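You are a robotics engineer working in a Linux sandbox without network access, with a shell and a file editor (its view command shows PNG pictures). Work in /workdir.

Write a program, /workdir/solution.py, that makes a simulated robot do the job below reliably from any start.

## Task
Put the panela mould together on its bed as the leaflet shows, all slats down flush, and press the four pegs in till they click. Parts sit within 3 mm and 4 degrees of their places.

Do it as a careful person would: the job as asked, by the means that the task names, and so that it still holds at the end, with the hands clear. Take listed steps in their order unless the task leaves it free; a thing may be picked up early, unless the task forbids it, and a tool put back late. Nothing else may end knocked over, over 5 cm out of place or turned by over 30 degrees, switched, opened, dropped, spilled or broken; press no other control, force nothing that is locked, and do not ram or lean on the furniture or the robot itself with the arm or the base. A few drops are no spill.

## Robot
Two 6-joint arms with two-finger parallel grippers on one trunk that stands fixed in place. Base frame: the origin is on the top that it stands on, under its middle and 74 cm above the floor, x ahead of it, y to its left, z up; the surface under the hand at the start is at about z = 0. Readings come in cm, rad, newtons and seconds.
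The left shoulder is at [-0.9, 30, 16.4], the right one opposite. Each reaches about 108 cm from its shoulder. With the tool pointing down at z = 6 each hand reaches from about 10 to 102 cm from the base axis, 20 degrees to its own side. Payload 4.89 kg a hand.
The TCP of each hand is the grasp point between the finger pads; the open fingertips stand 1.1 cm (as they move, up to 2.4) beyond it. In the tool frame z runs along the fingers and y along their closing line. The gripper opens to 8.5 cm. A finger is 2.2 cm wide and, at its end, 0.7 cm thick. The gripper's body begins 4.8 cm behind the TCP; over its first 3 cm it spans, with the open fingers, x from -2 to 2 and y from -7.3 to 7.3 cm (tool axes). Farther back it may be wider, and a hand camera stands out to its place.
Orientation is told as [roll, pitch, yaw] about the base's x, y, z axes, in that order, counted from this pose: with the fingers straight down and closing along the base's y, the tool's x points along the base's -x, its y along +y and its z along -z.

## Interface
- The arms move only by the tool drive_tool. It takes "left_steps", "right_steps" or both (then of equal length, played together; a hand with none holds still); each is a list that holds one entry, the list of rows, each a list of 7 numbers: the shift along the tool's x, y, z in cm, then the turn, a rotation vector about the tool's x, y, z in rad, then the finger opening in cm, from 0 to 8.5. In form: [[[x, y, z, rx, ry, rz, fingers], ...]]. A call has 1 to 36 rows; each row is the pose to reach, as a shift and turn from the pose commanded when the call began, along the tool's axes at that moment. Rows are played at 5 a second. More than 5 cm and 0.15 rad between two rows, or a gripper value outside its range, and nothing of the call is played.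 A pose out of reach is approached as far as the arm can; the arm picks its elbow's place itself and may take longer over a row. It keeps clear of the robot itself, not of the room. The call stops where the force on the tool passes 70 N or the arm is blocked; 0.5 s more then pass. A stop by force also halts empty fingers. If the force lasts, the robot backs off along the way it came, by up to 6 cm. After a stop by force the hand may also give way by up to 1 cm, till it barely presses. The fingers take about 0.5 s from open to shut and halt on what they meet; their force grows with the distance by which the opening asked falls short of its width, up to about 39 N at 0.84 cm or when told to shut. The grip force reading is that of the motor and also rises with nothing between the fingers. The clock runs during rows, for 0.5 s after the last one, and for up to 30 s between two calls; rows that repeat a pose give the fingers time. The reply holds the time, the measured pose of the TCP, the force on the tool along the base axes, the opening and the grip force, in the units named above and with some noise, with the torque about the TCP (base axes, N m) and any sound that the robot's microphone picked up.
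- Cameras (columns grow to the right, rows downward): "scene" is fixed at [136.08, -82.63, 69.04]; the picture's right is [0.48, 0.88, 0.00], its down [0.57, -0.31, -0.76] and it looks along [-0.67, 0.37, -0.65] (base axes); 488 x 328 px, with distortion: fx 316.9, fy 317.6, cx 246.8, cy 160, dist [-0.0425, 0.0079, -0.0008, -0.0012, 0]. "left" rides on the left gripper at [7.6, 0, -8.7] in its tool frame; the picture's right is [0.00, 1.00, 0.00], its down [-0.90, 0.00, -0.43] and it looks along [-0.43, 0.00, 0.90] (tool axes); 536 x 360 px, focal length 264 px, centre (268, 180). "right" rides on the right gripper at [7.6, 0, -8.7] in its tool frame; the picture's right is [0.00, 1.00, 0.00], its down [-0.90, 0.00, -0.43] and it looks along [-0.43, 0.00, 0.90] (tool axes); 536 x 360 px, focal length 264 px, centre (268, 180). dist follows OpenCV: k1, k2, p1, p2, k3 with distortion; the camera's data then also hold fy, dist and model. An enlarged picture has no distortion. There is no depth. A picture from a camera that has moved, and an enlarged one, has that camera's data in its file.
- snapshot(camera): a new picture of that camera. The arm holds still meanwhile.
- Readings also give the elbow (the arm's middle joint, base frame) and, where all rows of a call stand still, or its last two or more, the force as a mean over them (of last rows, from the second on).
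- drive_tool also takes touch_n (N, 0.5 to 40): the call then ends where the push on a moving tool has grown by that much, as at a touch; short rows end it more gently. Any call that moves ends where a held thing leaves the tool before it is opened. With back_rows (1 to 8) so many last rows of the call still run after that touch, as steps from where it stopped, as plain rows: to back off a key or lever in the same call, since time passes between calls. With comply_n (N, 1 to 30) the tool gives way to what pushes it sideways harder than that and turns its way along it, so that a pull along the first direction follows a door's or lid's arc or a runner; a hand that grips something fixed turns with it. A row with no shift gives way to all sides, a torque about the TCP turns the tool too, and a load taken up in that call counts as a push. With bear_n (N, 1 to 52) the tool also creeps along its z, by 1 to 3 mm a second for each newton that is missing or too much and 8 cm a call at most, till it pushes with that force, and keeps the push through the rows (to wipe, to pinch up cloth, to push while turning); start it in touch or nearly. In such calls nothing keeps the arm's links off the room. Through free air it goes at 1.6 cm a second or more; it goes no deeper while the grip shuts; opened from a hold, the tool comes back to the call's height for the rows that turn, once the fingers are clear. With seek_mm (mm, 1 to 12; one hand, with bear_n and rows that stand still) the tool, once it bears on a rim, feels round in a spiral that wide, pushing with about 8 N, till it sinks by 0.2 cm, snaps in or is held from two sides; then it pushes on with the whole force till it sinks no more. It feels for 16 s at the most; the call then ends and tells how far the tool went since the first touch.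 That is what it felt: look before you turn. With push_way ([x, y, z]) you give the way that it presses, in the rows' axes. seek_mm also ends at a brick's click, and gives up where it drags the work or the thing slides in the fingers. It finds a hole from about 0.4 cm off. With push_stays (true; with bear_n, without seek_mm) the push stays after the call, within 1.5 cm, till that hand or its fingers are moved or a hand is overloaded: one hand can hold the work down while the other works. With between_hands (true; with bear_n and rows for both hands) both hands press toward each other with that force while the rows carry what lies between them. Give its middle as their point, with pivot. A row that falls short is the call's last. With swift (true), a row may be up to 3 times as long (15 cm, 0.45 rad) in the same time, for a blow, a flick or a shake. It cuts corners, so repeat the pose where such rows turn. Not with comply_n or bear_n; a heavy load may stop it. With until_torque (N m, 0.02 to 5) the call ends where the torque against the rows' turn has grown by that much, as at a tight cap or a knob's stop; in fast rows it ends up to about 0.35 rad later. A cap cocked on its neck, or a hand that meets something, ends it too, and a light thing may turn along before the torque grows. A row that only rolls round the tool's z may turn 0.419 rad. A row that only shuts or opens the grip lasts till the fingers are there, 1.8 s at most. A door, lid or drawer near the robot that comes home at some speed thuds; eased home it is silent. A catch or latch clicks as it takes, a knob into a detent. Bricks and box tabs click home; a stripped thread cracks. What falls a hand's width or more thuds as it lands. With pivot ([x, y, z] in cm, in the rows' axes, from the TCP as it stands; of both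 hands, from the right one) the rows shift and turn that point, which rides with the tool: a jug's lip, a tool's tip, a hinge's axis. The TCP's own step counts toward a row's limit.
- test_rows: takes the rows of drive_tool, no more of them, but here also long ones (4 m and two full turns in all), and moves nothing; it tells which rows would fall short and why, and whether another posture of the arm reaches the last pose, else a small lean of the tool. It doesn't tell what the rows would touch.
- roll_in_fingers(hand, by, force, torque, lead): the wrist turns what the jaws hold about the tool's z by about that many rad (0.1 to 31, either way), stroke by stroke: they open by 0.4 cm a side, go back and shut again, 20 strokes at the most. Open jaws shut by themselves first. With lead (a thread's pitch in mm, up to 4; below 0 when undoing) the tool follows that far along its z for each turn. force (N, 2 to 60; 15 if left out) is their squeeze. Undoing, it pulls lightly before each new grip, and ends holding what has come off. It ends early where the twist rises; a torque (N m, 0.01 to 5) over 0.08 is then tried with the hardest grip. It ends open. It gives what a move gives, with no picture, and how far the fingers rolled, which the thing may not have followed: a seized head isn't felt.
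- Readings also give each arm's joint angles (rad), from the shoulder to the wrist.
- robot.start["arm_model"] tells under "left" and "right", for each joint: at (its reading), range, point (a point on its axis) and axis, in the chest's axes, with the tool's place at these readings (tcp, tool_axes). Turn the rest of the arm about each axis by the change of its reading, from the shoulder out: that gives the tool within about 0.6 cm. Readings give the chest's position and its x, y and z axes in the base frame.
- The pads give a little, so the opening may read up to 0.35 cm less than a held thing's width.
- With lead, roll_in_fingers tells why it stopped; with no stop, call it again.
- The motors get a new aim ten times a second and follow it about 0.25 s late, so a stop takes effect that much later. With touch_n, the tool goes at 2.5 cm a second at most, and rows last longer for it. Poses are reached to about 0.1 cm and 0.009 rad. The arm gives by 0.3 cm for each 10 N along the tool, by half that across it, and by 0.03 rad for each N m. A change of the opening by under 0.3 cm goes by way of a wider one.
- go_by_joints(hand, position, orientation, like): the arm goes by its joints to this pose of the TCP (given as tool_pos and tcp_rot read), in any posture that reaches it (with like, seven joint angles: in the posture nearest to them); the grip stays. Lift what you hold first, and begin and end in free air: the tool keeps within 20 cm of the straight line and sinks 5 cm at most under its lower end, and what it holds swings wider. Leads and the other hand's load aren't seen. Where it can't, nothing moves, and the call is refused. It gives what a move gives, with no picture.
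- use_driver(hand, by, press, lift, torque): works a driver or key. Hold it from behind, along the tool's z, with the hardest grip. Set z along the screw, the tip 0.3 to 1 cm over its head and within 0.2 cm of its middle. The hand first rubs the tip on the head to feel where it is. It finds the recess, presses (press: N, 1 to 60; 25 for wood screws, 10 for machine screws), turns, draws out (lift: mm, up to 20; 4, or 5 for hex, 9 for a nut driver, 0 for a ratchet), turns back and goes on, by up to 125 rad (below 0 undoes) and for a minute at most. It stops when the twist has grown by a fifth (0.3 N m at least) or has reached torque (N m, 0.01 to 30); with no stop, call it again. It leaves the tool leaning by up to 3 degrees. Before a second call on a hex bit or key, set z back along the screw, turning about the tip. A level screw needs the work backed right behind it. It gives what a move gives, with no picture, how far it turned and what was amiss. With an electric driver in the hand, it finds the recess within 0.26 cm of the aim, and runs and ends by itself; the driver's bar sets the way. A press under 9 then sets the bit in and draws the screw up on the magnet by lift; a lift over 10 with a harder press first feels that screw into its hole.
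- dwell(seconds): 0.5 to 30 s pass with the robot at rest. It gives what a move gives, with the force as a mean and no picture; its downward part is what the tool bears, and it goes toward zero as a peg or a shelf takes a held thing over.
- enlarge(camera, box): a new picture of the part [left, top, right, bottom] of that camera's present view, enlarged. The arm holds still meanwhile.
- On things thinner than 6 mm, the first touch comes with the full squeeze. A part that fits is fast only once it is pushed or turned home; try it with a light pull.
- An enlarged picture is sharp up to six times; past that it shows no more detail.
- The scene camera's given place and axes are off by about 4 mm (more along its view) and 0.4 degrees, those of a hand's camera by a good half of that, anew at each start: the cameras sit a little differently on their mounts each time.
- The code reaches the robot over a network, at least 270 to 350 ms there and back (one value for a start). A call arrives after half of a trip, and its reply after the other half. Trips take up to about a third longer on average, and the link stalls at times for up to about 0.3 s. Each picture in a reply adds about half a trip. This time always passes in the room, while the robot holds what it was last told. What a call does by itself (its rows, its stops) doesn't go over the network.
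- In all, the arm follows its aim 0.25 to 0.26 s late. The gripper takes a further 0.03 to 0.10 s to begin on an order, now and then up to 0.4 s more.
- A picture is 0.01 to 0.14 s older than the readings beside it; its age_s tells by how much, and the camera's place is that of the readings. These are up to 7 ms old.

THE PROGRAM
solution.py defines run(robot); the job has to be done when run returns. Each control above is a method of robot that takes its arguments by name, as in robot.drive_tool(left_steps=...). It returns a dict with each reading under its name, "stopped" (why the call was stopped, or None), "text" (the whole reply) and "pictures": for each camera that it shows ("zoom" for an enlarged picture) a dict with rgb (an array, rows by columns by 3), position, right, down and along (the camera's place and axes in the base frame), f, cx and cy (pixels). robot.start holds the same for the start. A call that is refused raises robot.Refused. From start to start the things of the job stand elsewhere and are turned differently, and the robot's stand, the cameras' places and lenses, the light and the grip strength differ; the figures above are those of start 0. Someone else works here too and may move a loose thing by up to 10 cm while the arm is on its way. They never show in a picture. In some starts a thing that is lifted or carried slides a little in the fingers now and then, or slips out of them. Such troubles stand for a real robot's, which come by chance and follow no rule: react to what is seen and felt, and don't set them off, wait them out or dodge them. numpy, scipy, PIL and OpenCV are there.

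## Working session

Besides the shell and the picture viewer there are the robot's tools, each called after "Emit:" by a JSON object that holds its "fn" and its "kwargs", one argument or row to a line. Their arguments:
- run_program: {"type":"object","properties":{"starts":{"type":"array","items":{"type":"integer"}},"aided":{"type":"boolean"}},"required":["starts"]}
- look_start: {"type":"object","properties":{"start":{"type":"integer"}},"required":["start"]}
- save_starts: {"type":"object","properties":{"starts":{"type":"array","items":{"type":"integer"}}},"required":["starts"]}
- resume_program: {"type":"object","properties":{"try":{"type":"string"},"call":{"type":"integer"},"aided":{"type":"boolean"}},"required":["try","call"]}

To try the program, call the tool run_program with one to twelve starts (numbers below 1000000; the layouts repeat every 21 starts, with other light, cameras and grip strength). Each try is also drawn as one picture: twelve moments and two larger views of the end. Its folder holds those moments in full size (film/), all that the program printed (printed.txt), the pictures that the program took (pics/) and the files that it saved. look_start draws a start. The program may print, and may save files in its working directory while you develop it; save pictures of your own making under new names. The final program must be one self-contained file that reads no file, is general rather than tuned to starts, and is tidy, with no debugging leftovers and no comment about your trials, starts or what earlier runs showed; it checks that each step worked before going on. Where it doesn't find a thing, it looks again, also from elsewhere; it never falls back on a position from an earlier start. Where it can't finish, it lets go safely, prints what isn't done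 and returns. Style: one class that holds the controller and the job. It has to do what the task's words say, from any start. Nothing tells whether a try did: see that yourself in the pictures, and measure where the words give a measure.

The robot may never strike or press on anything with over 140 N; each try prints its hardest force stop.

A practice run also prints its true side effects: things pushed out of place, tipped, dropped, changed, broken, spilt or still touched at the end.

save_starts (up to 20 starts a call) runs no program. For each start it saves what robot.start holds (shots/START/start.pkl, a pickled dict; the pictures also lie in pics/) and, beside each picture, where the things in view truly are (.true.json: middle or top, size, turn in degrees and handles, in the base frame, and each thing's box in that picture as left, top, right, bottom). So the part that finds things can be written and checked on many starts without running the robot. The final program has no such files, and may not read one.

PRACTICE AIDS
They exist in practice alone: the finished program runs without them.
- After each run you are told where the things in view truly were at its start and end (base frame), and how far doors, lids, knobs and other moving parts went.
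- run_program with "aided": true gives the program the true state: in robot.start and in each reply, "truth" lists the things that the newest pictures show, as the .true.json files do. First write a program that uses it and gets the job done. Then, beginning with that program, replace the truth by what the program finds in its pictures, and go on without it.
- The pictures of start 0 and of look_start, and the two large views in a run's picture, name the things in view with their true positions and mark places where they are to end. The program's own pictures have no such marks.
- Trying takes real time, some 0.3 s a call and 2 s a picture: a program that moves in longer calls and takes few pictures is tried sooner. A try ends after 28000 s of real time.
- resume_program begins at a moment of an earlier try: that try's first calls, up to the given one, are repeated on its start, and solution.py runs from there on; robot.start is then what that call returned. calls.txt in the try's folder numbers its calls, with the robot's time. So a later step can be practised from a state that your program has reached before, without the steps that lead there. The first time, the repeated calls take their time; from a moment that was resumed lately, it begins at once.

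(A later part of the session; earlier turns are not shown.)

```bash
cd /workdir && ls -la . src && cat src/a_geo.py src/b_shapes.py
```

```text
.:
total 6196
drwxr-xr-x  9 agent agent    4096 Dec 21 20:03 .
drwxr-xr-x 22 root  root     4096 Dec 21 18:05 ..
-rw-r--r--  1 agent agent    1036 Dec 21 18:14 base.py
-rw-r--r--  1 agent agent 6056095 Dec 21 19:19 col.pkl
drwxr-xr-x  2 agent agent    4096 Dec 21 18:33 data
-rw-r--r--  1 agent agent    1846 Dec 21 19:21 dev.py
-rw-r--r--  1 agent agent    1353 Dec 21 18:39 dims.py
-rw-r--r--  1 agent agent    1460 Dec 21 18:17 ex.py
-rw-r--r--  1 agent agent    2841 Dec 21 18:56 exp1.py
-rw-r--r--  1 agent agent  107216 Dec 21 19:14 gt.pkl
-rw-r--r--  1 agent agent    1613 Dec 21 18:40 gt.py
-rw-r--r--  1 agent agent    1917 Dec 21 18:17 kin.py
-rw-r--r--  1 agent agent     793 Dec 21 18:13 lt.py
-rw-r--r--  1 agent agent      98 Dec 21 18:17 mk.sh
-rwxr-xr-x  1 agent agent     301 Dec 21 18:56 mkx.sh
-rw-r--r--  1 agent agent     400 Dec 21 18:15 mont.py
-rw-r--r--  1 agent agent    2346 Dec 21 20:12 o1.txt
-rw-r--r--  1 agent agent    2051 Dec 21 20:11 o2.txt
drwxr-xr-x  2 agent agent    4096 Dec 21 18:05 pics
-rw-r--r--  1 agent agent    1468 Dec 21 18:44 plan.py
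-rw-r--r--  1 agent agent    1631 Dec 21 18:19 pv.py
drwxr-xr-x 32 agent agent    4096 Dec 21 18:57 runs
drwxr-xr-x 23 agent agent    4096 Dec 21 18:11 shots
-rw-r--r--  1 agent agent   33382 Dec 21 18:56 solution.py
drwxr-xr-x  2 agent agent    4096 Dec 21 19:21 src
drwxr-xr-x  3 agent agent    4096 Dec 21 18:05 start0
-rw-r--r--  1 agent agent    1194 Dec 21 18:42 t1.py
-rw-r--r--  1 agent agent    1495 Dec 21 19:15 t2.py
-rw-r--r--  1 agent agent    1902 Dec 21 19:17 t3.py
-rw-r--r--  1 agent agent    1302 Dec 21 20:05 t4.py
-rw-r--r--  1 agent agent     665 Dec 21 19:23 t5.py
-rw-r--r--  1 agent agent    1118 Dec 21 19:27 t6.py
-rw-r--r--  1 agent agent    1715 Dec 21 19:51 t7.py
-rw-r--r--  1 agent agent     479 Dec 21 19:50 t8.py
-rw-r--r--  1 agent agent     659 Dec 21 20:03 t9.py
drwxr-xr-x  2 agent agent    4096 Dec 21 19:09 v
-rw-r--r--  1 agent agent    1471 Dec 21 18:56 xp.py

src:
total 56
drwxr-xr-x 2 agent agent  4096 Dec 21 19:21 .
drwxr-xr-x 9 agent agent  4096 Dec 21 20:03 ..
-rw-r--r-- 1 agent agent  4217 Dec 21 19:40 a_geo.py
-rw-r--r-- 1 agent agent 10847 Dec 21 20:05 b_shapes.py
-rw-r--r-- 1 agent agent 22022 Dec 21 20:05 c_see.py
-rw-r--r-- 1 agent agent  3653 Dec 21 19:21 d_arm.py
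"""Assemble the panela mould: long slats, cross slats, end beams, then the four pegs.

Lengths are in cm and angles in rad. A pose is a 4 x 4 matrix in the base frame. A slat's own
x runs along it and its z points up as it sits in the mould; a peg's origin is the middle of its
head and its z points from the tip to the head.
"""
from itertools import combinations, product
from types import SimpleNamespace as Record

import cv2
import numpy as np
from scipy.spatial.transform import Rotation

# ---------------------------------------------------------------- poses

DEG = np.pi / 180
X, Y, Z = np.eye(3)
DOWN = np.diag([-1.0, 1.0, -1.0])  # the tool's axes at roll = pitch = yaw = 0
CORNERS = np.array(list(product((-1.0, 1.0), repeat=3)))


def norm(v):
    return np.linalg.norm(v, axis=-1)


def dot(a, b):
    return (a * b).sum(axis=-1)


def unit(v):
    return v / np.maximum(norm(v), 1e-9)[..., None]


def turn(vector):
    """Rotation matrix of a rotation vector."""
    return cv2.Rodrigues(np.asarray(vector, float))[0]


def turn_of(matrix):
    return Rotation.from_matrix(matrix[:3, :3]).as_rotvec()


def turn_onto(a, b):
    """The least rotation that takes the direction a to b."""
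    axis = np.cross(a, b)
    return turn(unit(axis) * np.arctan2(norm(axis), a @ b))


def pose(place=(0, 0, 0), axes=None):
    matrix = np.eye(4)
    matrix[:3, 3] = place
    if axes is not None:
        matrix[:3, :3] = axes
    return matrix


def stacked(places, axes):
    """Many poses at once."""
    matrices = np.tile(np.eye(4), (len(places), 1, 1))
    matrices[:, :3, 3], matrices[:, :3, :3] = places, axes
    return matrices


def inverse(matrix):
    return pose(-matrix[:3, :3].T @ matrix[:3, 3], matrix[:3, :3].T)


def carry(matrix, points):
    return np.asarray(points) @ matrix[:3, :3].T + matrix[:3, 3]


def shifted(matrix, by):
    return pose(by) @ matrix


def heading(vector):
    return np.arctan2(vector[1], vector[0])


def wrap(angle):
    return (angle + np.pi) % (2 * np.pi) - np.pi


def spaced(low, high, step):
    """Evenly spaced numbers from low to high, at most step apart."""
    return np.linspace(low, high, int(np.ceil((high - low) / step - 1e-9)) + 1)


# ---------------------------------------------------------------- solids
# A solid is a set of boxes: (their poses, their half sizes).

NOTHING = np.empty((0, 4, 4)), np.empty((0, 3))


def box(xs, ys, zs, frame=np.eye(4)):
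    low, high = np.sort([xs, ys, zs], axis=1).T
    return (frame @ pose((low + high) / 2))[None], ((high - low) / 2)[None]


def joined(solids):
    return tuple(np.concatenate(column) for column in zip(NOTHING, *solids))


def moved(matrix, solid):
    return matrix @ solid[0], solid[1]


def within(solid, points):
    """The points in each box's own frame: boxes x points x 3."""
    return (points[None] - solid[0][:, None, :3, 3]) @ solid[0][:, :3, :3]


def distance(solid, points):
    """Signed distance of each point from the solid."""
    if not len(solid[1]):
        return np.full(len(points), 99.0)
    over = np.abs(within(solid, points)) - solid[1][:, None]
    return (norm(np.maximum(over, 0)) + np.minimum(over.max(axis=2), 0)).min(axis=0)


def hidden(solid, points, eye, shrink):
    """Which points the solid hides from the eye."""
    if not len(solid[1]) or not len(points):
        return np.zeros(len(points), bool)
    start = within(solid, points)
    way = within(solid, eye[None]) - start + 1e-9
    half = np.maximum(solid[1][:, None] - shrink, 0.01)
    a, b = (-half - start) / way, (half - start) / way
    enter, leave = np.minimum(a, b).max(axis=2), np.maximum(a, b).min(axis=2)
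    return ((enter < leave) & (leave > 0) & (enter < 1)).any(axis=0)


def skin(solid, step):
    """Points on the faces of the boxes, and the faces' normals."""
    points, normals = [], []
    for frame, half in zip(*solid):
        grid = np.array(list(product(*[spaced(-h, h, step) for h in half])))
        outside = np.sign(grid) * (np.abs(grid) > half - 1e-6)
        keep = outside.any(axis=1)
        points.append(carry(frame, grid[keep]))
        normals.append(unit(outside[keep]) @ frame[:3, :3].T)
    return np.concatenate(points), np.concatenate(normals)


# ---------------------------------------------------------------- the things of the job
# An outline is an array of edge samples: place, direction and the normals of the two faces.

SLAT_HEIGHT = 3.6
PLAY = 0.15  # a notch is this much wider than what it takes
BEVEL = 0.2
BED_TOP = 3.1
LONG_AT = (-6.2, 0.0, 6.2)  # across the bed
CROSS_AT = (-3.5, 3.5)  # along the bed
BEAM_AT = (-11.0, 11.0)
HOLE_AT = (-9.1, 9.1)  # along a beam
HOLE_RADIUS = 0.55
HEAD_RADIUS, HEAD_HALF, SHAFT_RADIUS, PEG_TIP = 1.0, 1.0, 0.48, 6.0
BOARD_TOP = 1.0
RACK_AT, RACK_HALF, RACK_TOP = 8.6, 1.75, 4.6
RACK_HOLES = (-10.5, -3.5, 3.5, 10.5)


def edge(a, b, first, second, step):
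    count = max(1, round(norm(b - a) / step))
    share = (np.arange(count)[:, None] + 0.5) / count
    rest = np.broadcast_to([unit(b - a), first, second], (count, 3, 3))
    return np.concatenate([(a + share * (b - a))[:, None], rest], axis=1)


def prism(profile, ys, frame=np.eye(4), step=0.4):
    """Outline of an anticlockwise (x, z) profile drawn out along y."""
    corners = np.array([(x, 0.0, z) for x, z in profile])
    onward = np.roll(corners, -1, axis=0)
    normals = unit(np.cross(Y, onward - corners))
    edges = []
    for i, (a, b) in enumerate(zip(corners, onward)):
        edges.append(edge(a + ys[0] * Y, a + ys[1] * Y, normals[i - 1], normals[i], step))
        if norm(b - a) > 2 * BEVEL:
            edges += [edge(a + y * Y, b + y * Y, normals[i], side, step) for y, side in zip(ys, (-Y, Y))]
    outline = np.concatenate(edges) @ frame[:3, :3].T
    outline[:, 0] += frame[:3, 3]
    return outline


def block(xs, ys, zs, frame=np.eye(4), step=0.4):
    return prism([(xs[0], zs[0]), (xs[1], zs[0]), (xs[1], zs[1]), (xs[0], zs[1])], ys, frame, step)


def ring(centre, radius, normal=Z, count=12):
    angles = np.arange(count) * 2 * np.pi / count
    out = np.stack([np.cos(angles), np.sin(angles), 0 * angles], axis=1)
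    face = np.broadcast_to(normal, out.shape)
    return np.stack([centre + radius * out, np.cross(Z, out), face, face], axis=1)


def shape(outline, solid, patches, corners, half, middle=(0, 0, 0.5)):
    """patches: for each colour, points that have it, with their normals. corners: where edges
    along x begin. The samples are shuffled, so that the first few are spread over the whole thing."""
    shuffle = np.random.default_rng(0).permutation
    return Record(outline=shuffle(outline), solid=solid, patches={key: shuffle(some) for key, some in patches.items()},
                  corners=np.array(corners), half=half, middle=np.array(middle), skin=skin(solid, 0.7))


def slat_shape(colour, length, thickness, notches, notches_up, holes=()):
    x, y, z = length / 2, thickness / 2, SLAT_HEIGHT / 2
    frame = np.eye(4) if notches_up else pose(axes=turn(np.pi * X))
    profile, stops = [(-x, -z), (x, -z), (x, z)], [x]
    for middle, takes in sorted(notches, reverse=True):
        a, b = middle + (takes + PLAY) / 2, middle - (takes + PLAY) / 2
        profile += [(a + BEVEL, z), (a, z - BEVEL), (a, 0), (b, 0), (b, z - BEVEL), (b - BEVEL, z)]
        stops += [a, b]
    teeth = list(zip(stops[::2], stops[1::2] + [-x]))
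    outline = [prism(profile + [(-x, z)], (-y, y), frame)]
    outline += [ring((at, 0, side * z), HOLE_RADIUS, side * Z) for at in holes for side in (-1, 1)]
    solid = joined([box((-x, x), (-y, y), (-z, 0), frame)] + [box(t, (-y, y), (0, z), frame) for t in teeth])
    patches = []
    for at in spaced(0.7 - x, x - 0.7, 1.2):
        for side in (1, -1) if any(b + 0.4 < at < a - 0.4 for a, b in teeth) else (-1,):
            patches += [[(at, way * y, side * z / 2), way * Y] for way in (-1, 1)]
            if all(abs(at - hole) > 0.9 for hole in holes):
                patches.append([(at, 0, side * z), side * Z])
    half, patches = np.array([x, y, z]), np.array(patches) @ frame[:3, :3].T
    corners = [(-x, side, -z) for side in (-y, y)] + [(b - BEVEL * (b == -x) + BEVEL, side, z)
                                                      for _, b in teeth for side in (-y, y)]
    return shape(np.concatenate(outline), solid, {colour: patches}, carry(frame, corners), half, frame[:3, 2] * -0.5)


def flat_patches(xs, ys, z, frame=np.eye(4)):
    return np.array([[carry(frame, (x, y, z)), frame[:3, 2]] for x in xs for y in ys])


def bed_shape():
    x, y, top = 15.48, 11.2, 4.35
    outline = [block((-x, x), (-y, y), (0, BED_TOP), step=0.7)]
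    solid = [box((-x, x), (-y, y), (0, BED_TOP))]
    outline += [ring((a, b, BED_TOP), HOLE_RADIUS, count=20) for a in BEAM_AT for b in HOLE_AT]
    for end in (0, np.pi):
        frame = pose(axes=turn(end * Z))
        bar = [(14.08, BED_TOP), (x, BED_TOP), (x, top), (14.4, top), (14.08, top - 0.3)]
        outline.append(prism(bar, (-8.5, 8.5), frame, 0.6))
        solid.append(box((14.08, x), (-8.5, 8.5), (BED_TOP, top), frame))
        frame = frame @ pose(axes=turn(-np.pi / 2 * Z))
        for a, b in ((-8.5, -6.875), (-5.525, -0.675), (0.675, 5.525), (6.875, 8.5)):
            tooth = [(a, BED_TOP), (b, BED_TOP), (b, top - 0.3), (b - 0.3, top), (a + 0.3, top), (a, top - 0.3)]
            outline.append(prism(tooth, (12.47, 14.08), frame, 0.5))
            solid.append(box((a, b), (12.47, 14.08), (BED_TOP, top), frame))
    patches = flat_patches((-14, -7, 0, 7, 14), (-10, 10), BED_TOP)
    corners = list(product([-x], (-y, y), [BED_TOP]))
    return shape(np.concatenate(outline), joined(solid), {"grey": patches}, corners, np.array([x, y, top]))


def board_shape(rack):
    """A board that slats are laid out on; one of the two carries the rack for the pegs."""
    x, y = 15.0, 13.0
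    outline, solid = [block((-x, x), (-y, y), (0, BOARD_TOP), step=0.8)], [box((-x, x), (-y, y), (0, BOARD_TOP))]
    around = [flat_patches((-16.5, 16.5), (-9, -3, 3, 9), 0), flat_patches((-9, -3, 3, 9), (-14.5, 14.5), 0)]
    patches = {"grey": flat_patches((-14, -7, 0, 7, 14), (-12, -4, 4, 12), BOARD_TOP), "pale": np.concatenate(around)}
    corners = list(product([-x], (-y, y), [BOARD_TOP]))
    if rack:
        sizes = (-13, 13), (RACK_AT - RACK_HALF, RACK_AT + RACK_HALF), (BOARD_TOP, RACK_TOP)
        outline += [block(*sizes, step=0.6)] + [ring((at, RACK_AT, RACK_TOP), HOLE_RADIUS) for at in RACK_HOLES]
        solid.append(box(*sizes))
        patches = {"pale": flat_patches((-12, -7, 0, 7, 12), (RACK_AT - 1, RACK_AT + 1), RACK_TOP)}
        corners = list(product([-13], sizes[1], [RACK_TOP]))
    return shape(np.concatenate(outline), joined(solid), patches, corners, np.array([x, y, RACK_TOP]))


def leaflet_shape():
    """A sheet that leans back from its lower edge, on a foot."""
    x, length, depth = 21.0, 30.0, 19.3
    sheet = pose((0, 0, 0.1), turn(62 * DEG * X))
    outline = block((-x, x), (0, length), (-0.2, 0), sheet, 1.0)
    steps = [box((-x, x), (0.53 * h, depth), (0, h)) for h in (4.0, 10.0, 16.0)]
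    solid = joined([box((-x, x), (0, length), (-0.3, 0), sheet), box((-x, x), (0, depth), (0, 0.3))] + steps)
    patches = flat_patches((-20, -10, 0, 10, 20), (1, 13.5, 25.5), 0, sheet)
    corners = carry(sheet, list(product([-x], (0, length), [0])))
    return shape(outline, solid, {"white": patches}, corners, np.array([x, depth, length]))


def peg_shape():
    """A turned part, of whose edges only those on its silhouette show."""
    profile = np.array([(0, 0, -PEG_TIP), (0.25, 0, -PEG_TIP), (SHAFT_RADIUS, 0, 0.8 - PEG_TIP),
                        (SHAFT_RADIUS, 0, -HEAD_HALF), (HEAD_RADIUS, 0, -HEAD_HALF),
                        (HEAD_RADIUS, 0, HEAD_HALF - BEVEL), (HEAD_RADIUS - BEVEL, 0, HEAD_HALF), (0, 0, HEAD_HALF)])
    normals = unit(np.cross(Y, np.diff(profile, axis=0)))
    half_facet = turn(7.5 * DEG * Z)
    facet = [edge(profile[i], profile[i + 1], half_facet @ normals[i], half_facet.T @ normals[i], 0.2)
             for i in (1, 2, 4)]
    facet += [np.array([[profile[i], Y, normals[i - 1], normals[i]]]) for i in (1, 4, 5, 6)]
    outline = np.concatenate([np.concatenate(facet) @ turn(angle * Z) for angle in np.arange(0, 360, 15) * DEG])
    sizes = (HEAD_RADIUS * 0.85, (-HEAD_HALF, HEAD_HALF)), (SHAFT_RADIUS * 0.85, (-PEG_TIP, -HEAD_HALF))
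    solid = joined([box((-r, r), (-r, r), zs, pose(axes=turn(angle * Z)))
                    for r, zs in sizes for angle in (0, np.pi / 4)])
    inside = [*(CORNERS * 0.55), *(spaced(-5.4, -1.5, 0.6)[:, None] * Z)]
    return shape(outline, solid, {"black": np.array([[point, 0 * Z] for point in inside])}, [],
                 np.array([HEAD_RADIUS, HEAD_RADIUS, PEG_TIP]), (0, 0, -2.5))


LONG_NOTCHES = [(at, 1.2) for at in CROSS_AT] + [(at, 2.2) for at in BEAM_AT]
CROSS_NOTCHES = [(at, 1.2) for at in LONG_AT]
SHAPES = {
    "bed": bed_shape(),
    "rack": board_shape(True),
    "board": board_shape(False),
    "leaflet": leaflet_shape(),
    "long slat": slat_shape("pale", 28.0, 1.2, LONG_NOTCHES, True),
    "cross slat": slat_shape("red", 17.0, 1.2, CROSS_NOTCHES, False),
    "end beam": slat_shape("red", 21.0, 2.2, CROSS_NOTCHES, False, HOLE_AT),
    "peg": peg_shape(),
}
PARTS = {"long slat": 3, "cross slat": 2, "end beam": 2, "peg": 4}  # in the leaflet's order
FIXTURES = ("bed", "rack", "board", "leaflet")


def solid_of(things):
    return joined([moved(thing.pose, SHAPES[thing.kind].solid) for thing in things])


# ---------------------------------------------------------------- the hand

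CAMERA = pose((7.6, 0, -8.7), np.array([Y, unit(np.array([-0.9029, 0, -0.4298])),
                                        unit(np.array([-0.4298, 0, 0.9029]))]).T)
WIDEST = 8.5


def fingertip(opening):
    """How far the fingertips stand beyond the TCP."""
    return -3.37 + np.sqrt(5.77 ** 2 - (opening / 2 - 0.6) ** 2)


def link(a, b, half_x, radius):
    """A box along the line between two (y, z) points of the tool frame."""
    a, b = np.array([0, *a]), np.array([0, *b])
    way = unit(b - a)
    frame = pose(a, np.array([X, way, np.cross(X, way)]).T)
    return box((-half_x, half_x), (-radius, norm(b - a) + radius), (-radius, radius), frame)


def fingers(opening):
    y, tip = opening / 2, fingertip(opening)
    knee = (5.6 + 0.11 * opening, -6.2 - 0.28 * opening)
    finger = joined([box((-1.1, 1.1), (y, y + 0.7), (tip - 3.75, tip)),
                     box((-0.75, 0.75), (y + 0.7, y + 1.35), (tip - 4, tip - 0.6)),
                     link((y + 0.7, tip - 4.45), (y + 2.6, tip - 5.05), 1.4, 0.55),
                     link((y + 2.6, tip - 5.05), knee, 1.5, 0.6),
                     link((y + 0.7, tip - 4.5), (1.3, -7.7), 1.95, 0.6)])
    return joined([finger, moved(pose(axes=turn(np.pi * Z)), finger), box((-1.6, 1.6), (-2.6, 2.6), (-8, -4.8))])


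BODY = joined([box((-2, 2), (-4.3, 4.3), (-10, -6.5)), box((-5.6, -3), (-1.8, 1.8), (-12, -8.3)),
               box((-1.6, 1.6), (-1.5, 1.5), (-2.8, 0.1), CAMERA), box((3.5, 7), (-0.6, 0.6), (-12.8, -10.3))])
```

```bash
cd /workdir && cat src/c_see.py
```

```text
# ---------------------------------------------------------------- pictures

GAMMA = 2.2
CHANNELS = np.array([(1 / 3, 1 / 3, 1 / 3), (0.9, -1.3, 0), (0, 1.2, -1.8)])  # edges of brightness and of hue
# Tints (brightness, red over green, green over blue, all as logarithms) counted from the bench's.
TINTS = {
    "pale": [(0.05, -0.02, -0.02), (-0.3, 0.04, 0.06), (-0.75, 0.11, 0.19)],
    "red": [(-0.24, 0.16, -0.22), (-0.48, 0.26, -0.14), (-0.9, 0.34, -0.04), (-1.45, 0.5, 0.09)],
    "grey": [(-0.12, -0.08, -0.19), (-0.4, 0.0, -0.15), (-0.7, 0.0, -0.17), (-0.95, 0.05, -0.15),
             (-0.45, -0.06, -0.26)],
    "white": [(0.16, -0.2, -0.3)],
    "black": [(-0.7, -0.16, -0.31), (-1.15, -0.07, -0.24), (-1.4, 0.03, -0.08), (-1.5, 0.09, 0.08)],
}
TINT_SPREAD = np.array([0.3, 0.05, 0.06], np.float32)
BEARINGS = 8  # directions that edges are sorted into


def new_camera():
    """mount corrects the pose that a camera gives; tints is a sample of what it has seen."""
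    return Record(mount=np.eye(4), tints=np.empty((0, 3), np.float32))


def make_view(picture, camera, opening=None):
    """Prepare a picture for measuring. With opening, the camera's own fingers are masked."""
    rgb, f = picture["rgb"], picture["f"]
    centre = np.array([picture["cx"], picture["cy"]]) - 0.5
    if np.any(picture.get("dist", 0)):
        lens = np.array([[f, 0, centre[0]], [0, picture.get("fy", f), centre[1]], [0, 0, 1]])
        plain = np.array([[f, 0, centre[0]], [0, f, centre[1]], [0, 0, 1]])
        rgb = cv2.undistort(rgb, lens, np.array(picture["dist"], float), None, plain)
    axes = Rotation.from_matrix(np.array([picture["right"], picture["down"], picture["along"]]).T).as_matrix()
    given = pose(picture["position"], axes)
    view = Record(camera=camera, given=given, pose=given @ camera.mount, f=f, centre=centre, rgb=rgb,
                  size=np.array(rgb.shape[1::-1]), clear=np.ones(rgb.shape[:2], np.uint8),
                  blocked=NOTHING, colours=None, edges=None)
    light = cv2.GaussianBlur((rgb.astype(np.float32) / 128) ** GAMMA * 128, (0, 0), 0.7)
    light = cv2.transform(light, CHANNELS)
    dx, dy = (cv2.Scharr(light, cv2.CV_32F, *order) / 32 for order in ((1, 0), (0, 1)))
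    view.slopes = np.dstack([dot(dx, dx), dot(dx, dy), dot(dy, dy), GAMMA * (cv2.blur(light[..., 0], (7, 7)) + 3.5)])
    if opening is not None:
        for frame, half in zip(*moved(given @ inverse(CAMERA), fingers(opening))):
            corners = project(view, carry(frame, CORNERS * (half + 0.12)))
            cv2.fillConvexPoly(view.clear, cv2.convexHull(np.clip(corners, -9e3, 9e3).astype(np.int32)), 0)
    if len(camera.tints) < 30000:
        camera.tints = np.concatenate([camera.tints, tints_of(rgb)[::8, ::8].reshape(-1, 3)])
    return view


def tints_of(rgb):
    red, green, blue = cv2.split(np.log(cv2.GaussianBlur(rgb.astype(np.float32), (0, 0), 0.8) + 4))
    return np.dstack([(red + green + blue) / 3, red - green, green - blue])


def colour_map(view, colour):
    """How likely each pixel is to be of that colour. The bench is the yellowest thing about."""
    if view.colours is None:
        yellow = view.camera.tints @ (1, 0, 3)
        bench = np.median(view.camera.tints[yellow > np.percentile(yellow, 84)], axis=0)
        tints = (tints_of(view.rgb) - bench) / TINT_SPREAD
        likeness = {name: np.exp(-np.min([cv2.transform((tints - np.float32(tint) / TINT_SPREAD) ** 2, np.ones((1, 3)))
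                                          for tint in some], axis=0) / 3) for name, some in TINTS.items()}
        total = sum(likeness.values()) + 0.01
        view.colours = {name: like / total for name, like in likeness.items()}
    return view.colours[colour]


def edge_clearness(slopes, a, b, faint):
    """From 0 to 1, how plain an edge there is across the direction (a, b); and its slope."""
    xx, xy, yy, level = np.moveaxis(slopes, -1, 0)
    energy = np.maximum(a * a * xx + 2 * a * b * xy + b * b * yy, 0)
    contrast = np.maximum(energy - 3 * (xx + yy - energy), 0) / np.maximum(level, 7) ** 2
    return contrast / (contrast + faint ** 2), np.sqrt(energy)


def edge_maps(view):
    """For each direction, how near each pixel is to an edge that runs that way."""
    if view.edges is None:
        angles = np.arange(BEARINGS, dtype=np.float32) * np.float32(np.pi / BEARINGS)
        maps = [edge_clearness(view.slopes, -np.sin(angle), np.cos(angle), 0.05)[0] for angle in angles]
        view.edges = np.array([cv2.GaussianBlur(cv2.dilate(one, np.ones((3, 3))), (0, 0), 1.0) for one in maps])
    return view.edges


def project(view, points):
    local = (points - view.pose[:3, 3]) @ view.pose[:3, :3]
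    return view.f * local[..., :2] / np.maximum(local[..., 2:], 1e-3) + view.centre


def rays(view, pixels):
    local = np.concatenate([(pixels - view.centre) / view.f, np.ones_like(pixels[..., :1])], axis=-1)
    return local @ view.pose[:3, :3].T


def at_height(view, pixels, heights):
    """Where the pixels' rays are at these heights."""
    ways, eye = rays(view, pixels), view.pose[:3, 3]
    return eye + ways * ((heights - eye[2]) / np.minimum(ways[..., 2], -1e-3))[..., None]


def in_sight(view, pixels):
    """Which pixels the view shows, and their rows and columns."""
    inside = ((pixels > 3) & (pixels < view.size - 4)).all(axis=-1)
    columns, rows = np.moveaxis(np.rint(pixels * inside[..., None]).astype(int), -1, 0)
    return inside & (view.clear[rows, columns] > 0), rows, columns


def facing(kind, outline, eyes):
    """Which samples of an outline are turned toward each of the eyes (in the thing's frame)."""
    first, second = (eyes @ outline[:, i].T - dot(outline[:, 0], outline[:, i]) for i in (2, 3))
    if kind == "peg":
        return (first > 0) != (second > 0)
    return np.maximum(first, second) > 0.05 * norm(eyes)[:, None]


def turned_to(patches, eyes):
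    """Which patches are turned toward each of the eyes; one with no normal always is."""
    return unit(eyes) @ patches[:, 1].T >= 0.25 * norm(patches[:, 1])


def in_view(view, points, others):
    """Which points the view shows, past the robot's hands and the other things."""
    seen = in_sight(view, project(view, points))[0]
    seen[seen] = ~hidden(joined([others, view.blocked]), points[seen], view.pose[:3, 3], 0.02)
    return seen


def seen_edges(view, kind, place, others):
    """The samples of a thing's outline that the view should show: places and directions."""
    eye, outline = carry(inverse(place), view.pose[:3, 3]), SHAPES[kind].outline
    outline = outline[facing(kind, outline, eye[None])[0]]
    outline = outline[norm(np.cross(outline[:, 1], unit(eye - outline[:, 0]))) > 0.3]
    outline = outline[in_view(view, carry(place, outline[:, 0]), others)]
    return outline[~hidden(SHAPES[kind].solid, outline[:, 0], eye, 0.11 if kind == "peg" else 0.16), :2]


def match_edges(view, place, samples, reach):
    """Search up to reach across each sample for the picture's edge. Returns the samples' places,
    the pixels they move per cm, the offsets found in pixels, a weight for each and the reach in pixels."""
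    points = carry(place, samples[:, 0])
    reach = float(np.clip(round(reach * view.f / norm(points - view.pose[:3, 3]).mean()), 1.5, 20))
    pixels = project(view, points)
    along = unit(project(view, points + 0.02 * samples[:, 1] @ place[:3, :3].T) - pixels)
    across = along[:, ::-1] * (1, -1)
    steps = np.arange(-reach - 1, reach + 1.1, 0.5)
    grid = (pixels[:, None] + steps[:, None] * across[:, None]).astype(np.float32)
    slopes = cv2.remap(view.slopes, grid, None, cv2.INTER_CUBIC)
    clearness, slope = edge_clearness(slopes, across[:, :1], across[:, 1:], 0.025)
    clearness = clearness[:, 1:-1] * (slope[:, 1:-1] >= slope[:, :-2]) * (slope[:, 1:-1] > slope[:, 2:])
    best = (clearness * np.exp(-0.7 * (steps[1:-1] / reach) ** 2)).argmax(axis=1)
    row = np.arange(len(best))
    before, top, after = (slope[row, best + k] for k in range(3))
    offset = steps[best + 1] + np.clip(0.25 * (after - before) / np.maximum(2 * top - before - after, 1e-6), -0.3, 0.3)
    local = (points - view.pose[:3, 3]) @ view.pose[:3, :3]
    inward = -dot(across, local[:, :2])[:, None] / local[:, 2:]
    gain = view.f / local[:, 2:] * np.hstack([across, inward]) @ view.pose[:3, :3].T
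    return points, gain, offset, clearness[row, best] / (1 + (offset / (0.45 * reach)) ** 2) ** 2, reach


# ---------------------------------------------------------------- fitting shapes to pictures

FLAT = np.array([3, 3, 1e-3, 1e-4, 1e-4, 0.3])  # how far a fit may move what stands on the bench
LOOSE = np.array([1.5, 1.5, 1.5, 0.25, 0.25, 0.25])


def nudged(place, change):
    return pose(place[:3, 3] + change[:3], turn(change[3:]) @ place[:3, :3])


def change_between(first, second):
    return np.concatenate([second[:3, 3] - first[:3, 3], turn_of(second @ inverse(first))])


def fit(kind, place, views, others, reaches=(0.8, 0.5, 0.25, 0.1), spread=None):
    """Move a thing's pose till its outline lies on the edges in the views.

    spread (6 numbers, or their covariance) tells how far it is likely to be from where it starts."""
    spread = (FLAT if kind in FIXTURES else LOOSE) if spread is None else spread
    prior = np.diag(spread ** -2.0) if spread.ndim == 1 else np.linalg.inv(spread)
    first = place
    for reach in reaches:
        samples = [(view, seen_edges(view, kind, place, others)) for view in views]
        for _ in range(2):
            normal, pull = prior.copy(), -prior @ change_between(first, place)
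            for view, seen in samples:
                if len(seen) > 3:
                    points, gain, offset, weight, span = match_edges(view, place, seen, reach)
                    rows = np.hstack([gain, np.cross(points - place[:3, 3], gain)])
                    normal += rows.T @ (rows * weight[:, None]) / span ** 2
                    pull += rows.T @ (offset * weight) / span ** 2
            place = nudged(place, np.linalg.solve(normal, pull))
    return place


def lengthwise(kind, samples):
    return np.abs(samples[:, 1, 2 if kind == "peg" else 0]) > 0.9


def agreement(kind, place, views, others):
    """How well the views bear out a thing at this pose, from 0 to 1, and how much of it they show.
    Its long edges, its other edges and its colour all have to be there."""
    patches = SHAPES[kind].patches
    sums, counts = np.zeros((2, 2 + len(patches)))
    for view in views:
        seen = seen_edges(view, kind, place, others)
        if len(seen) > 3:
            weights, along = match_edges(view, place, seen, 0.35 if kind in PARTS else 0.6)[3], lengthwise(kind, seen)
            values = [weights[along], weights[~along]]
            for colour, some in patches.items():
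                points = carry(place, some[turned_to(some, carry(inverse(place), view.pose[:3, 3])[None])[0], 0])
                _, rows, columns = in_sight(view, project(view, points[in_view(view, points, others)]))
                values.append(colour_map(view, colour)[rows, columns])
            sums, counts = sums + [some.sum() for some in values], counts + [len(some) for some in values]
    DBG[:]=((sums + 0.5) / (counts + 1))[:3]
    return np.sqrt(((sums + 0.5) / (counts + 1)).prod()), counts[:2].sum()


def calibrate(camera, things, views):
    """Fit how a camera sits on its mount, along with the poses of things that several views show."""
    count = 6 * len(things)
    prior = np.concatenate([FLAT if t.kind in FIXTURES else LOOSE for t in things] + [[0.3] * 3, [0.006] * 3]) ** -2.0
    for reach in (0.7, 0.7, 0.5, 0.5, 0.3, 0.3, 0.2, 0.2, 0.1, 0.1, 0.1):
        normal, pull = np.diag(prior), np.zeros(count + 6)
        pull[count:] = -prior[count:] * change_between(np.eye(4), camera.mount)
        for (i, thing), view in product(enumerate(things), views):
            seen = seen_edges(view, thing.kind, thing.pose, solid_of(t for t in things if t is not thing))
            if len(seen) > 3:
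                points, gain, offset, weight, span = match_edges(view, thing.pose, seen, reach)
                rows = np.zeros((len(seen), count + 6))
                rows[:, 6 * i:6 * i + 6] = np.hstack([gain, np.cross(points - thing.pose[:3, 3], gain)])
                if view.camera is camera:
                    rows[:, count:count + 3] = -gain @ view.given[:3, :3]
                    rows[:, count + 3:] = -np.cross(points - view.pose[:3, 3], gain) @ view.given[:3, :3]
                normal += rows.T @ (rows * weight[:, None]) / span ** 2
                pull += rows.T @ (offset * weight) / span ** 2
        change = np.linalg.solve(normal, pull)
        for i, thing in enumerate(things):
            thing.pose = nudged(thing.pose, change[6 * i:6 * i + 6])
        camera.mount = nudged(camera.mount, change[count:])
        for view in views:
            view.pose = view.given @ view.camera.mount


# ---------------------------------------------------------------- finding things

PLAIN, SURE = 0.4, 0.5  # the agreement with which a thing counts as seen, and as beyond doubt


def on_bench(points):
    return (np.abs(norm(points[:, :2] - SHOULDER[:2]) - 68) < 47) & (points[:, 0] > 12)


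def straight_edges(view, colour):
    """The ends of the straight edges that have this colour on one side, each once from either end."""
    grey = np.sqrt(view.rgb.mean(axis=2) * 255).astype(np.uint8)
    found = cv2.createLineSegmentDetector().detect(grey)[0]
    ends = np.zeros((0, 2, 2)) if found is None else found.reshape(-1, 2, 2).astype(float)
    seen, rows, columns = in_sight(view, ends.mean(axis=1))
    beside = cv2.dilate(colour_map(view, colour), np.ones((7, 7)))[rows, columns] > 0.5
    ends = ends[seen & beside & (norm(ends[:, 0] - ends[:, 1]) > 15)]
    return np.concatenate([ends, ends[:, ::-1]])


def guess_by_edges(kind, view, anyhow):
    """Poses that put a corner of the thing at the end of a straight edge. With anyhow, a slat
    may also lean or lie on top of others."""
    form = SHAPES[kind]
    ends = straight_edges(view, next(iter(form.patches)))
    if kind in FIXTURES:
        rests = [(np.eye(3), 0.0)]
    else:
        supports = (0, 1, 2.2, 3.2, 4.4, 5.5, 6.7) if anyhow else (0, BOARD_TOP)
        rolls = [turn(angle * DEG * X) for angle in range(0, 181, 45 if anyhow else 90)]
        slopes = [turn(angle * DEG * Y) for angle in ((-18, -9, 0, 9, 18) if anyhow else (0,))]
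        turns = [slope @ roll for slope, roll in product(slopes, rolls)]
        rests = [(axes, support + form.half @ np.abs(axes[2])) for axes, support in product(turns, supports)]
    for (axes, height), corner, end in product(rests, form.corners, (1, -1)):
        near, far = axes @ (corner * (end, 1, 1)), axes @ (end * form.half[0], *corner[1:])
        if kind in PARTS and height + max(near[2], far[2]) > 12:
            continue
        start = at_height(view, ends[:, 0], height + near[2])
        share = norm(at_height(view, ends[:, 1], height + near[2]) - start) / norm(far - near)
        onward = at_height(view, ends[:, 1], height + near[2] + np.minimum(share, 1) * (far - near)[2]) - start
        yaws = np.arctan2(onward[:, 1], onward[:, 0]) - heading(far - near)
        yield stacked(start, Rotation.from_rotvec(yaws[:, None] * Z).as_matrix())[share < 1.2] @ pose(-near, axes)


def guess_by_blobs(views, others):
    """Poses that put a peg's head where the views show a black spot."""
    blacks, heads = [], []
    for view in views:
        per_cm = view.f * max(-view.pose[2, 2], 0.5) / max(view.pose[2, 3] - 4, 10)
        black = cv2.GaussianBlur(colour_map(view, "black") * view.clear, (0, 0), 0.45 * per_cm)
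        blacks.append(black - 0.7 * cv2.morphologyEx(black, cv2.MORPH_OPEN, np.ones((int(3 * per_cm),) * 2)))
    for view, black in zip(views, blacks):
        pixels = np.argwhere((black >= 0.9 * cv2.dilate(black, np.ones((9, 9))))[::4, ::4] & (black[::4, ::4] > 0.4))
        spots = at_height(view, 4.0 * pixels[:, None, ::-1], spaced(1, 10, 0.5)).reshape(-1, 3)
        heads.append(spots[on_bench(spots)])
    heads = np.concatenate(heads)
    heads = heads[np.unique(np.floor(heads / 0.5) @ (1, 1e3, 1e6), return_index=True)[1]]
    heads = heads[distance(others, heads) > 0.6]
    votes = np.zeros(len(heads))
    for view, black in zip(views, blacks):
        _, rows, columns = in_sight(view, project(view, heads))
        votes += in_view(view, heads, others) * (black[rows, columns] - 0.35)
    heads = heads[np.argsort(-votes)][:np.sum(votes > 0)]
    turns = np.array([turn(bearing * Z) @ turn(slant * Y) for slant in np.arange(0, 121, 10) * DEG
                      for bearing in spaced(0, 2 * np.pi, 0.16 / max(np.sin(slant), 0.01))[1:]])
    for _ in range(300):
        if len(heads):
            fitting = turns[heads[0, 2] - PEG_TIP * turns[:, 2, 2] > -0.4]
            yield stacked(np.tile(heads[0], (len(fitting), 1)), fitting)
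            heads = heads[norm(heads - heads[0]) > 0.8]


def rough_agreement(kind, poses, views, others, patches, edges):
    """Like agreement, for many poses at once, from only so many samples of colour and of each sort of edge."""
    form, along = SHAPES[kind], lengthwise(kind, SHAPES[kind].outline)
    edges *= 8 if kind == "peg" else 1  # few of a peg's samples are on its silhouette at a time
    sets = [(colour, some[:patches]) for colour, some in form.patches.items()]
    sets += [(None, form.outline[which][:edges]) for which in (along, ~along) if edges]
    sums, counts = np.zeros((2, len(sets), len(poses)))
    for view in views:
        near = np.flatnonzero((np.abs(project(view, poses[:, :3, 3]) - view.centre) < 0.75 * view.size).all(axis=1))
        near = near[~hidden(others, poses[near, :3, 3], view.pose[:3, 3], 0.3)]
        axes, places = poses[near, :3, :3], poses[near, :3, 3]
        eyes = np.einsum("ni,nij->nj", view.pose[:3, 3] - places, axes)
        for row, (colour, samples) in enumerate(sets):
            i, j = np.nonzero(turned_to(samples, eyes) if colour else facing(kind, samples, eyes))
            points = places[i] + np.einsum("nij,nj->ni", axes[i], samples[j, 0])
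            pixels = project(view, points)
            seen, rows, columns = in_sight(view, pixels)
            if colour:
                values = colour_map(view, colour)[rows, columns]
            else:
                way = project(view, points + 0.1 * np.einsum("nij,nj->ni", axes[i], samples[j, 1])) - pixels
                bearings = np.rint(np.arctan2(way[:, 1], way[:, 0]) * BEARINGS / np.pi).astype(int) % BEARINGS
                values = edge_maps(view)[bearings, rows, columns]
            sums[row] += np.bincount(near[i], values * seen, len(poses))
            counts[row] += np.bincount(near[i], seen, len(poses))
    return ((sums + 0.2) / (counts + 0.2 * patches + 1)).prod(axis=0)


def overlaps(kind, place, solid, by):
    return distance(solid, carry(place, SHAPES[kind].skin[0])).min() < -by


def middle_of(kind, poses):
    return poses[..., :3, 3] + poses[..., :3, :3] @ SHAPES[kind].middle


def best_of(kind, poses, views, others, patches, edges, keep):
    """The poses that agree best, the best first, with no more than some dozens in one spot."""
    scores = [rough_agreement(kind, batch, views, others, patches, edges)
              for batch in np.array_split(poses, len(poses) // 4000 + 1)]
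    poses = poses[np.argsort(-np.concatenate(scores))]
    spots = np.floor(middle_of(kind, poses)[:, :2] / 2) @ (1, 1000)
    order = np.argsort(spots, kind="stable")
    rank = np.empty(len(poses), int)
    rank[order] = np.arange(len(poses)) - np.searchsorted(spots[order], spots[order])
    return poses[rank < max(keep // 40, 25)][:keep]


def likely_poses(kind, views, others, anyhow):
    """Guesses at a thing's pose where nothing else is known to be, the best first."""
    guesses = [np.empty((0, 4, 4))]
    if kind == "peg":
        poses = np.concatenate(guesses + list(guess_by_blobs(views, others)))
        guesses.append(best_of(kind, poses, views, NOTHING, 10, 0, 12000))
    else:
        for view in views:
            poses = np.concatenate(list(guess_by_edges(kind, view, anyhow)))
            poses = best_of(kind, poses[on_bench(poses[:, :3, 3])], [view], NOTHING, 14, 0, len(poses) // 3)
            guesses.append(best_of(kind, poses, [view], NOTHING, 14, 16, len(poses) // 3))
    poses = best_of(kind, np.concatenate(guesses), views, NOTHING, 20, 20, 3000)
    return best_of(kind, poses[distance(others, middle_of(kind, poses)) > -0.2], views, others, 40, 80, 1000)


def find(kind, count, views, known, anyhow=False):
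    """Up to count things of a kind that the views show, besides the known ones."""
    poses, found = likely_poses(kind, views, solid_of(known), anyhow), []
    for _ in range(count + 4):
        if not len(poses) or sum(thing.score > SURE for thing in found) >= count:
            break
        others, middles = solid_of(known + found), middle_of(kind, poses)
        near = norm(middles - middles[0]) < (2.5 if kind == "peg" else 5)
        rivals, fits = poses[near], []
        while len(rivals) and len(fits) < 6:
            place = fit(kind, rivals[0], views, others)
            free = distance(others, middle_of(kind, place)[None])[0] > -0.2 and not overlaps(kind, place, others, 0.35)
            fits.append(Record(kind=kind, pose=place, score=free * agreement(kind, place, views, others)[0]))
            rivals = rivals[~alike(kind, rivals, rivals[0]) & ~alike(kind, rivals, place)]
        best = max(fits, key=lambda thing: thing.score)
        LOG.append(best)
        if best.score > (PLAIN if kind in PARTS else 0.3):
            found.append(best)
            poses = poses[distance(solid_of([best]), middles) > 1]
        else:
            poses = poses[~near]
    return sorted(found, key=lambda thing: -thing.score)[:count]


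def alike(kind, poses, place):
    return (poses[:, :3, 2] @ place[:3, 2] > 0.96) & (norm(middle_of(kind, poses) - middle_of(kind, place)) < 0.8)
LOG = []
DBG=np.zeros(3)
```

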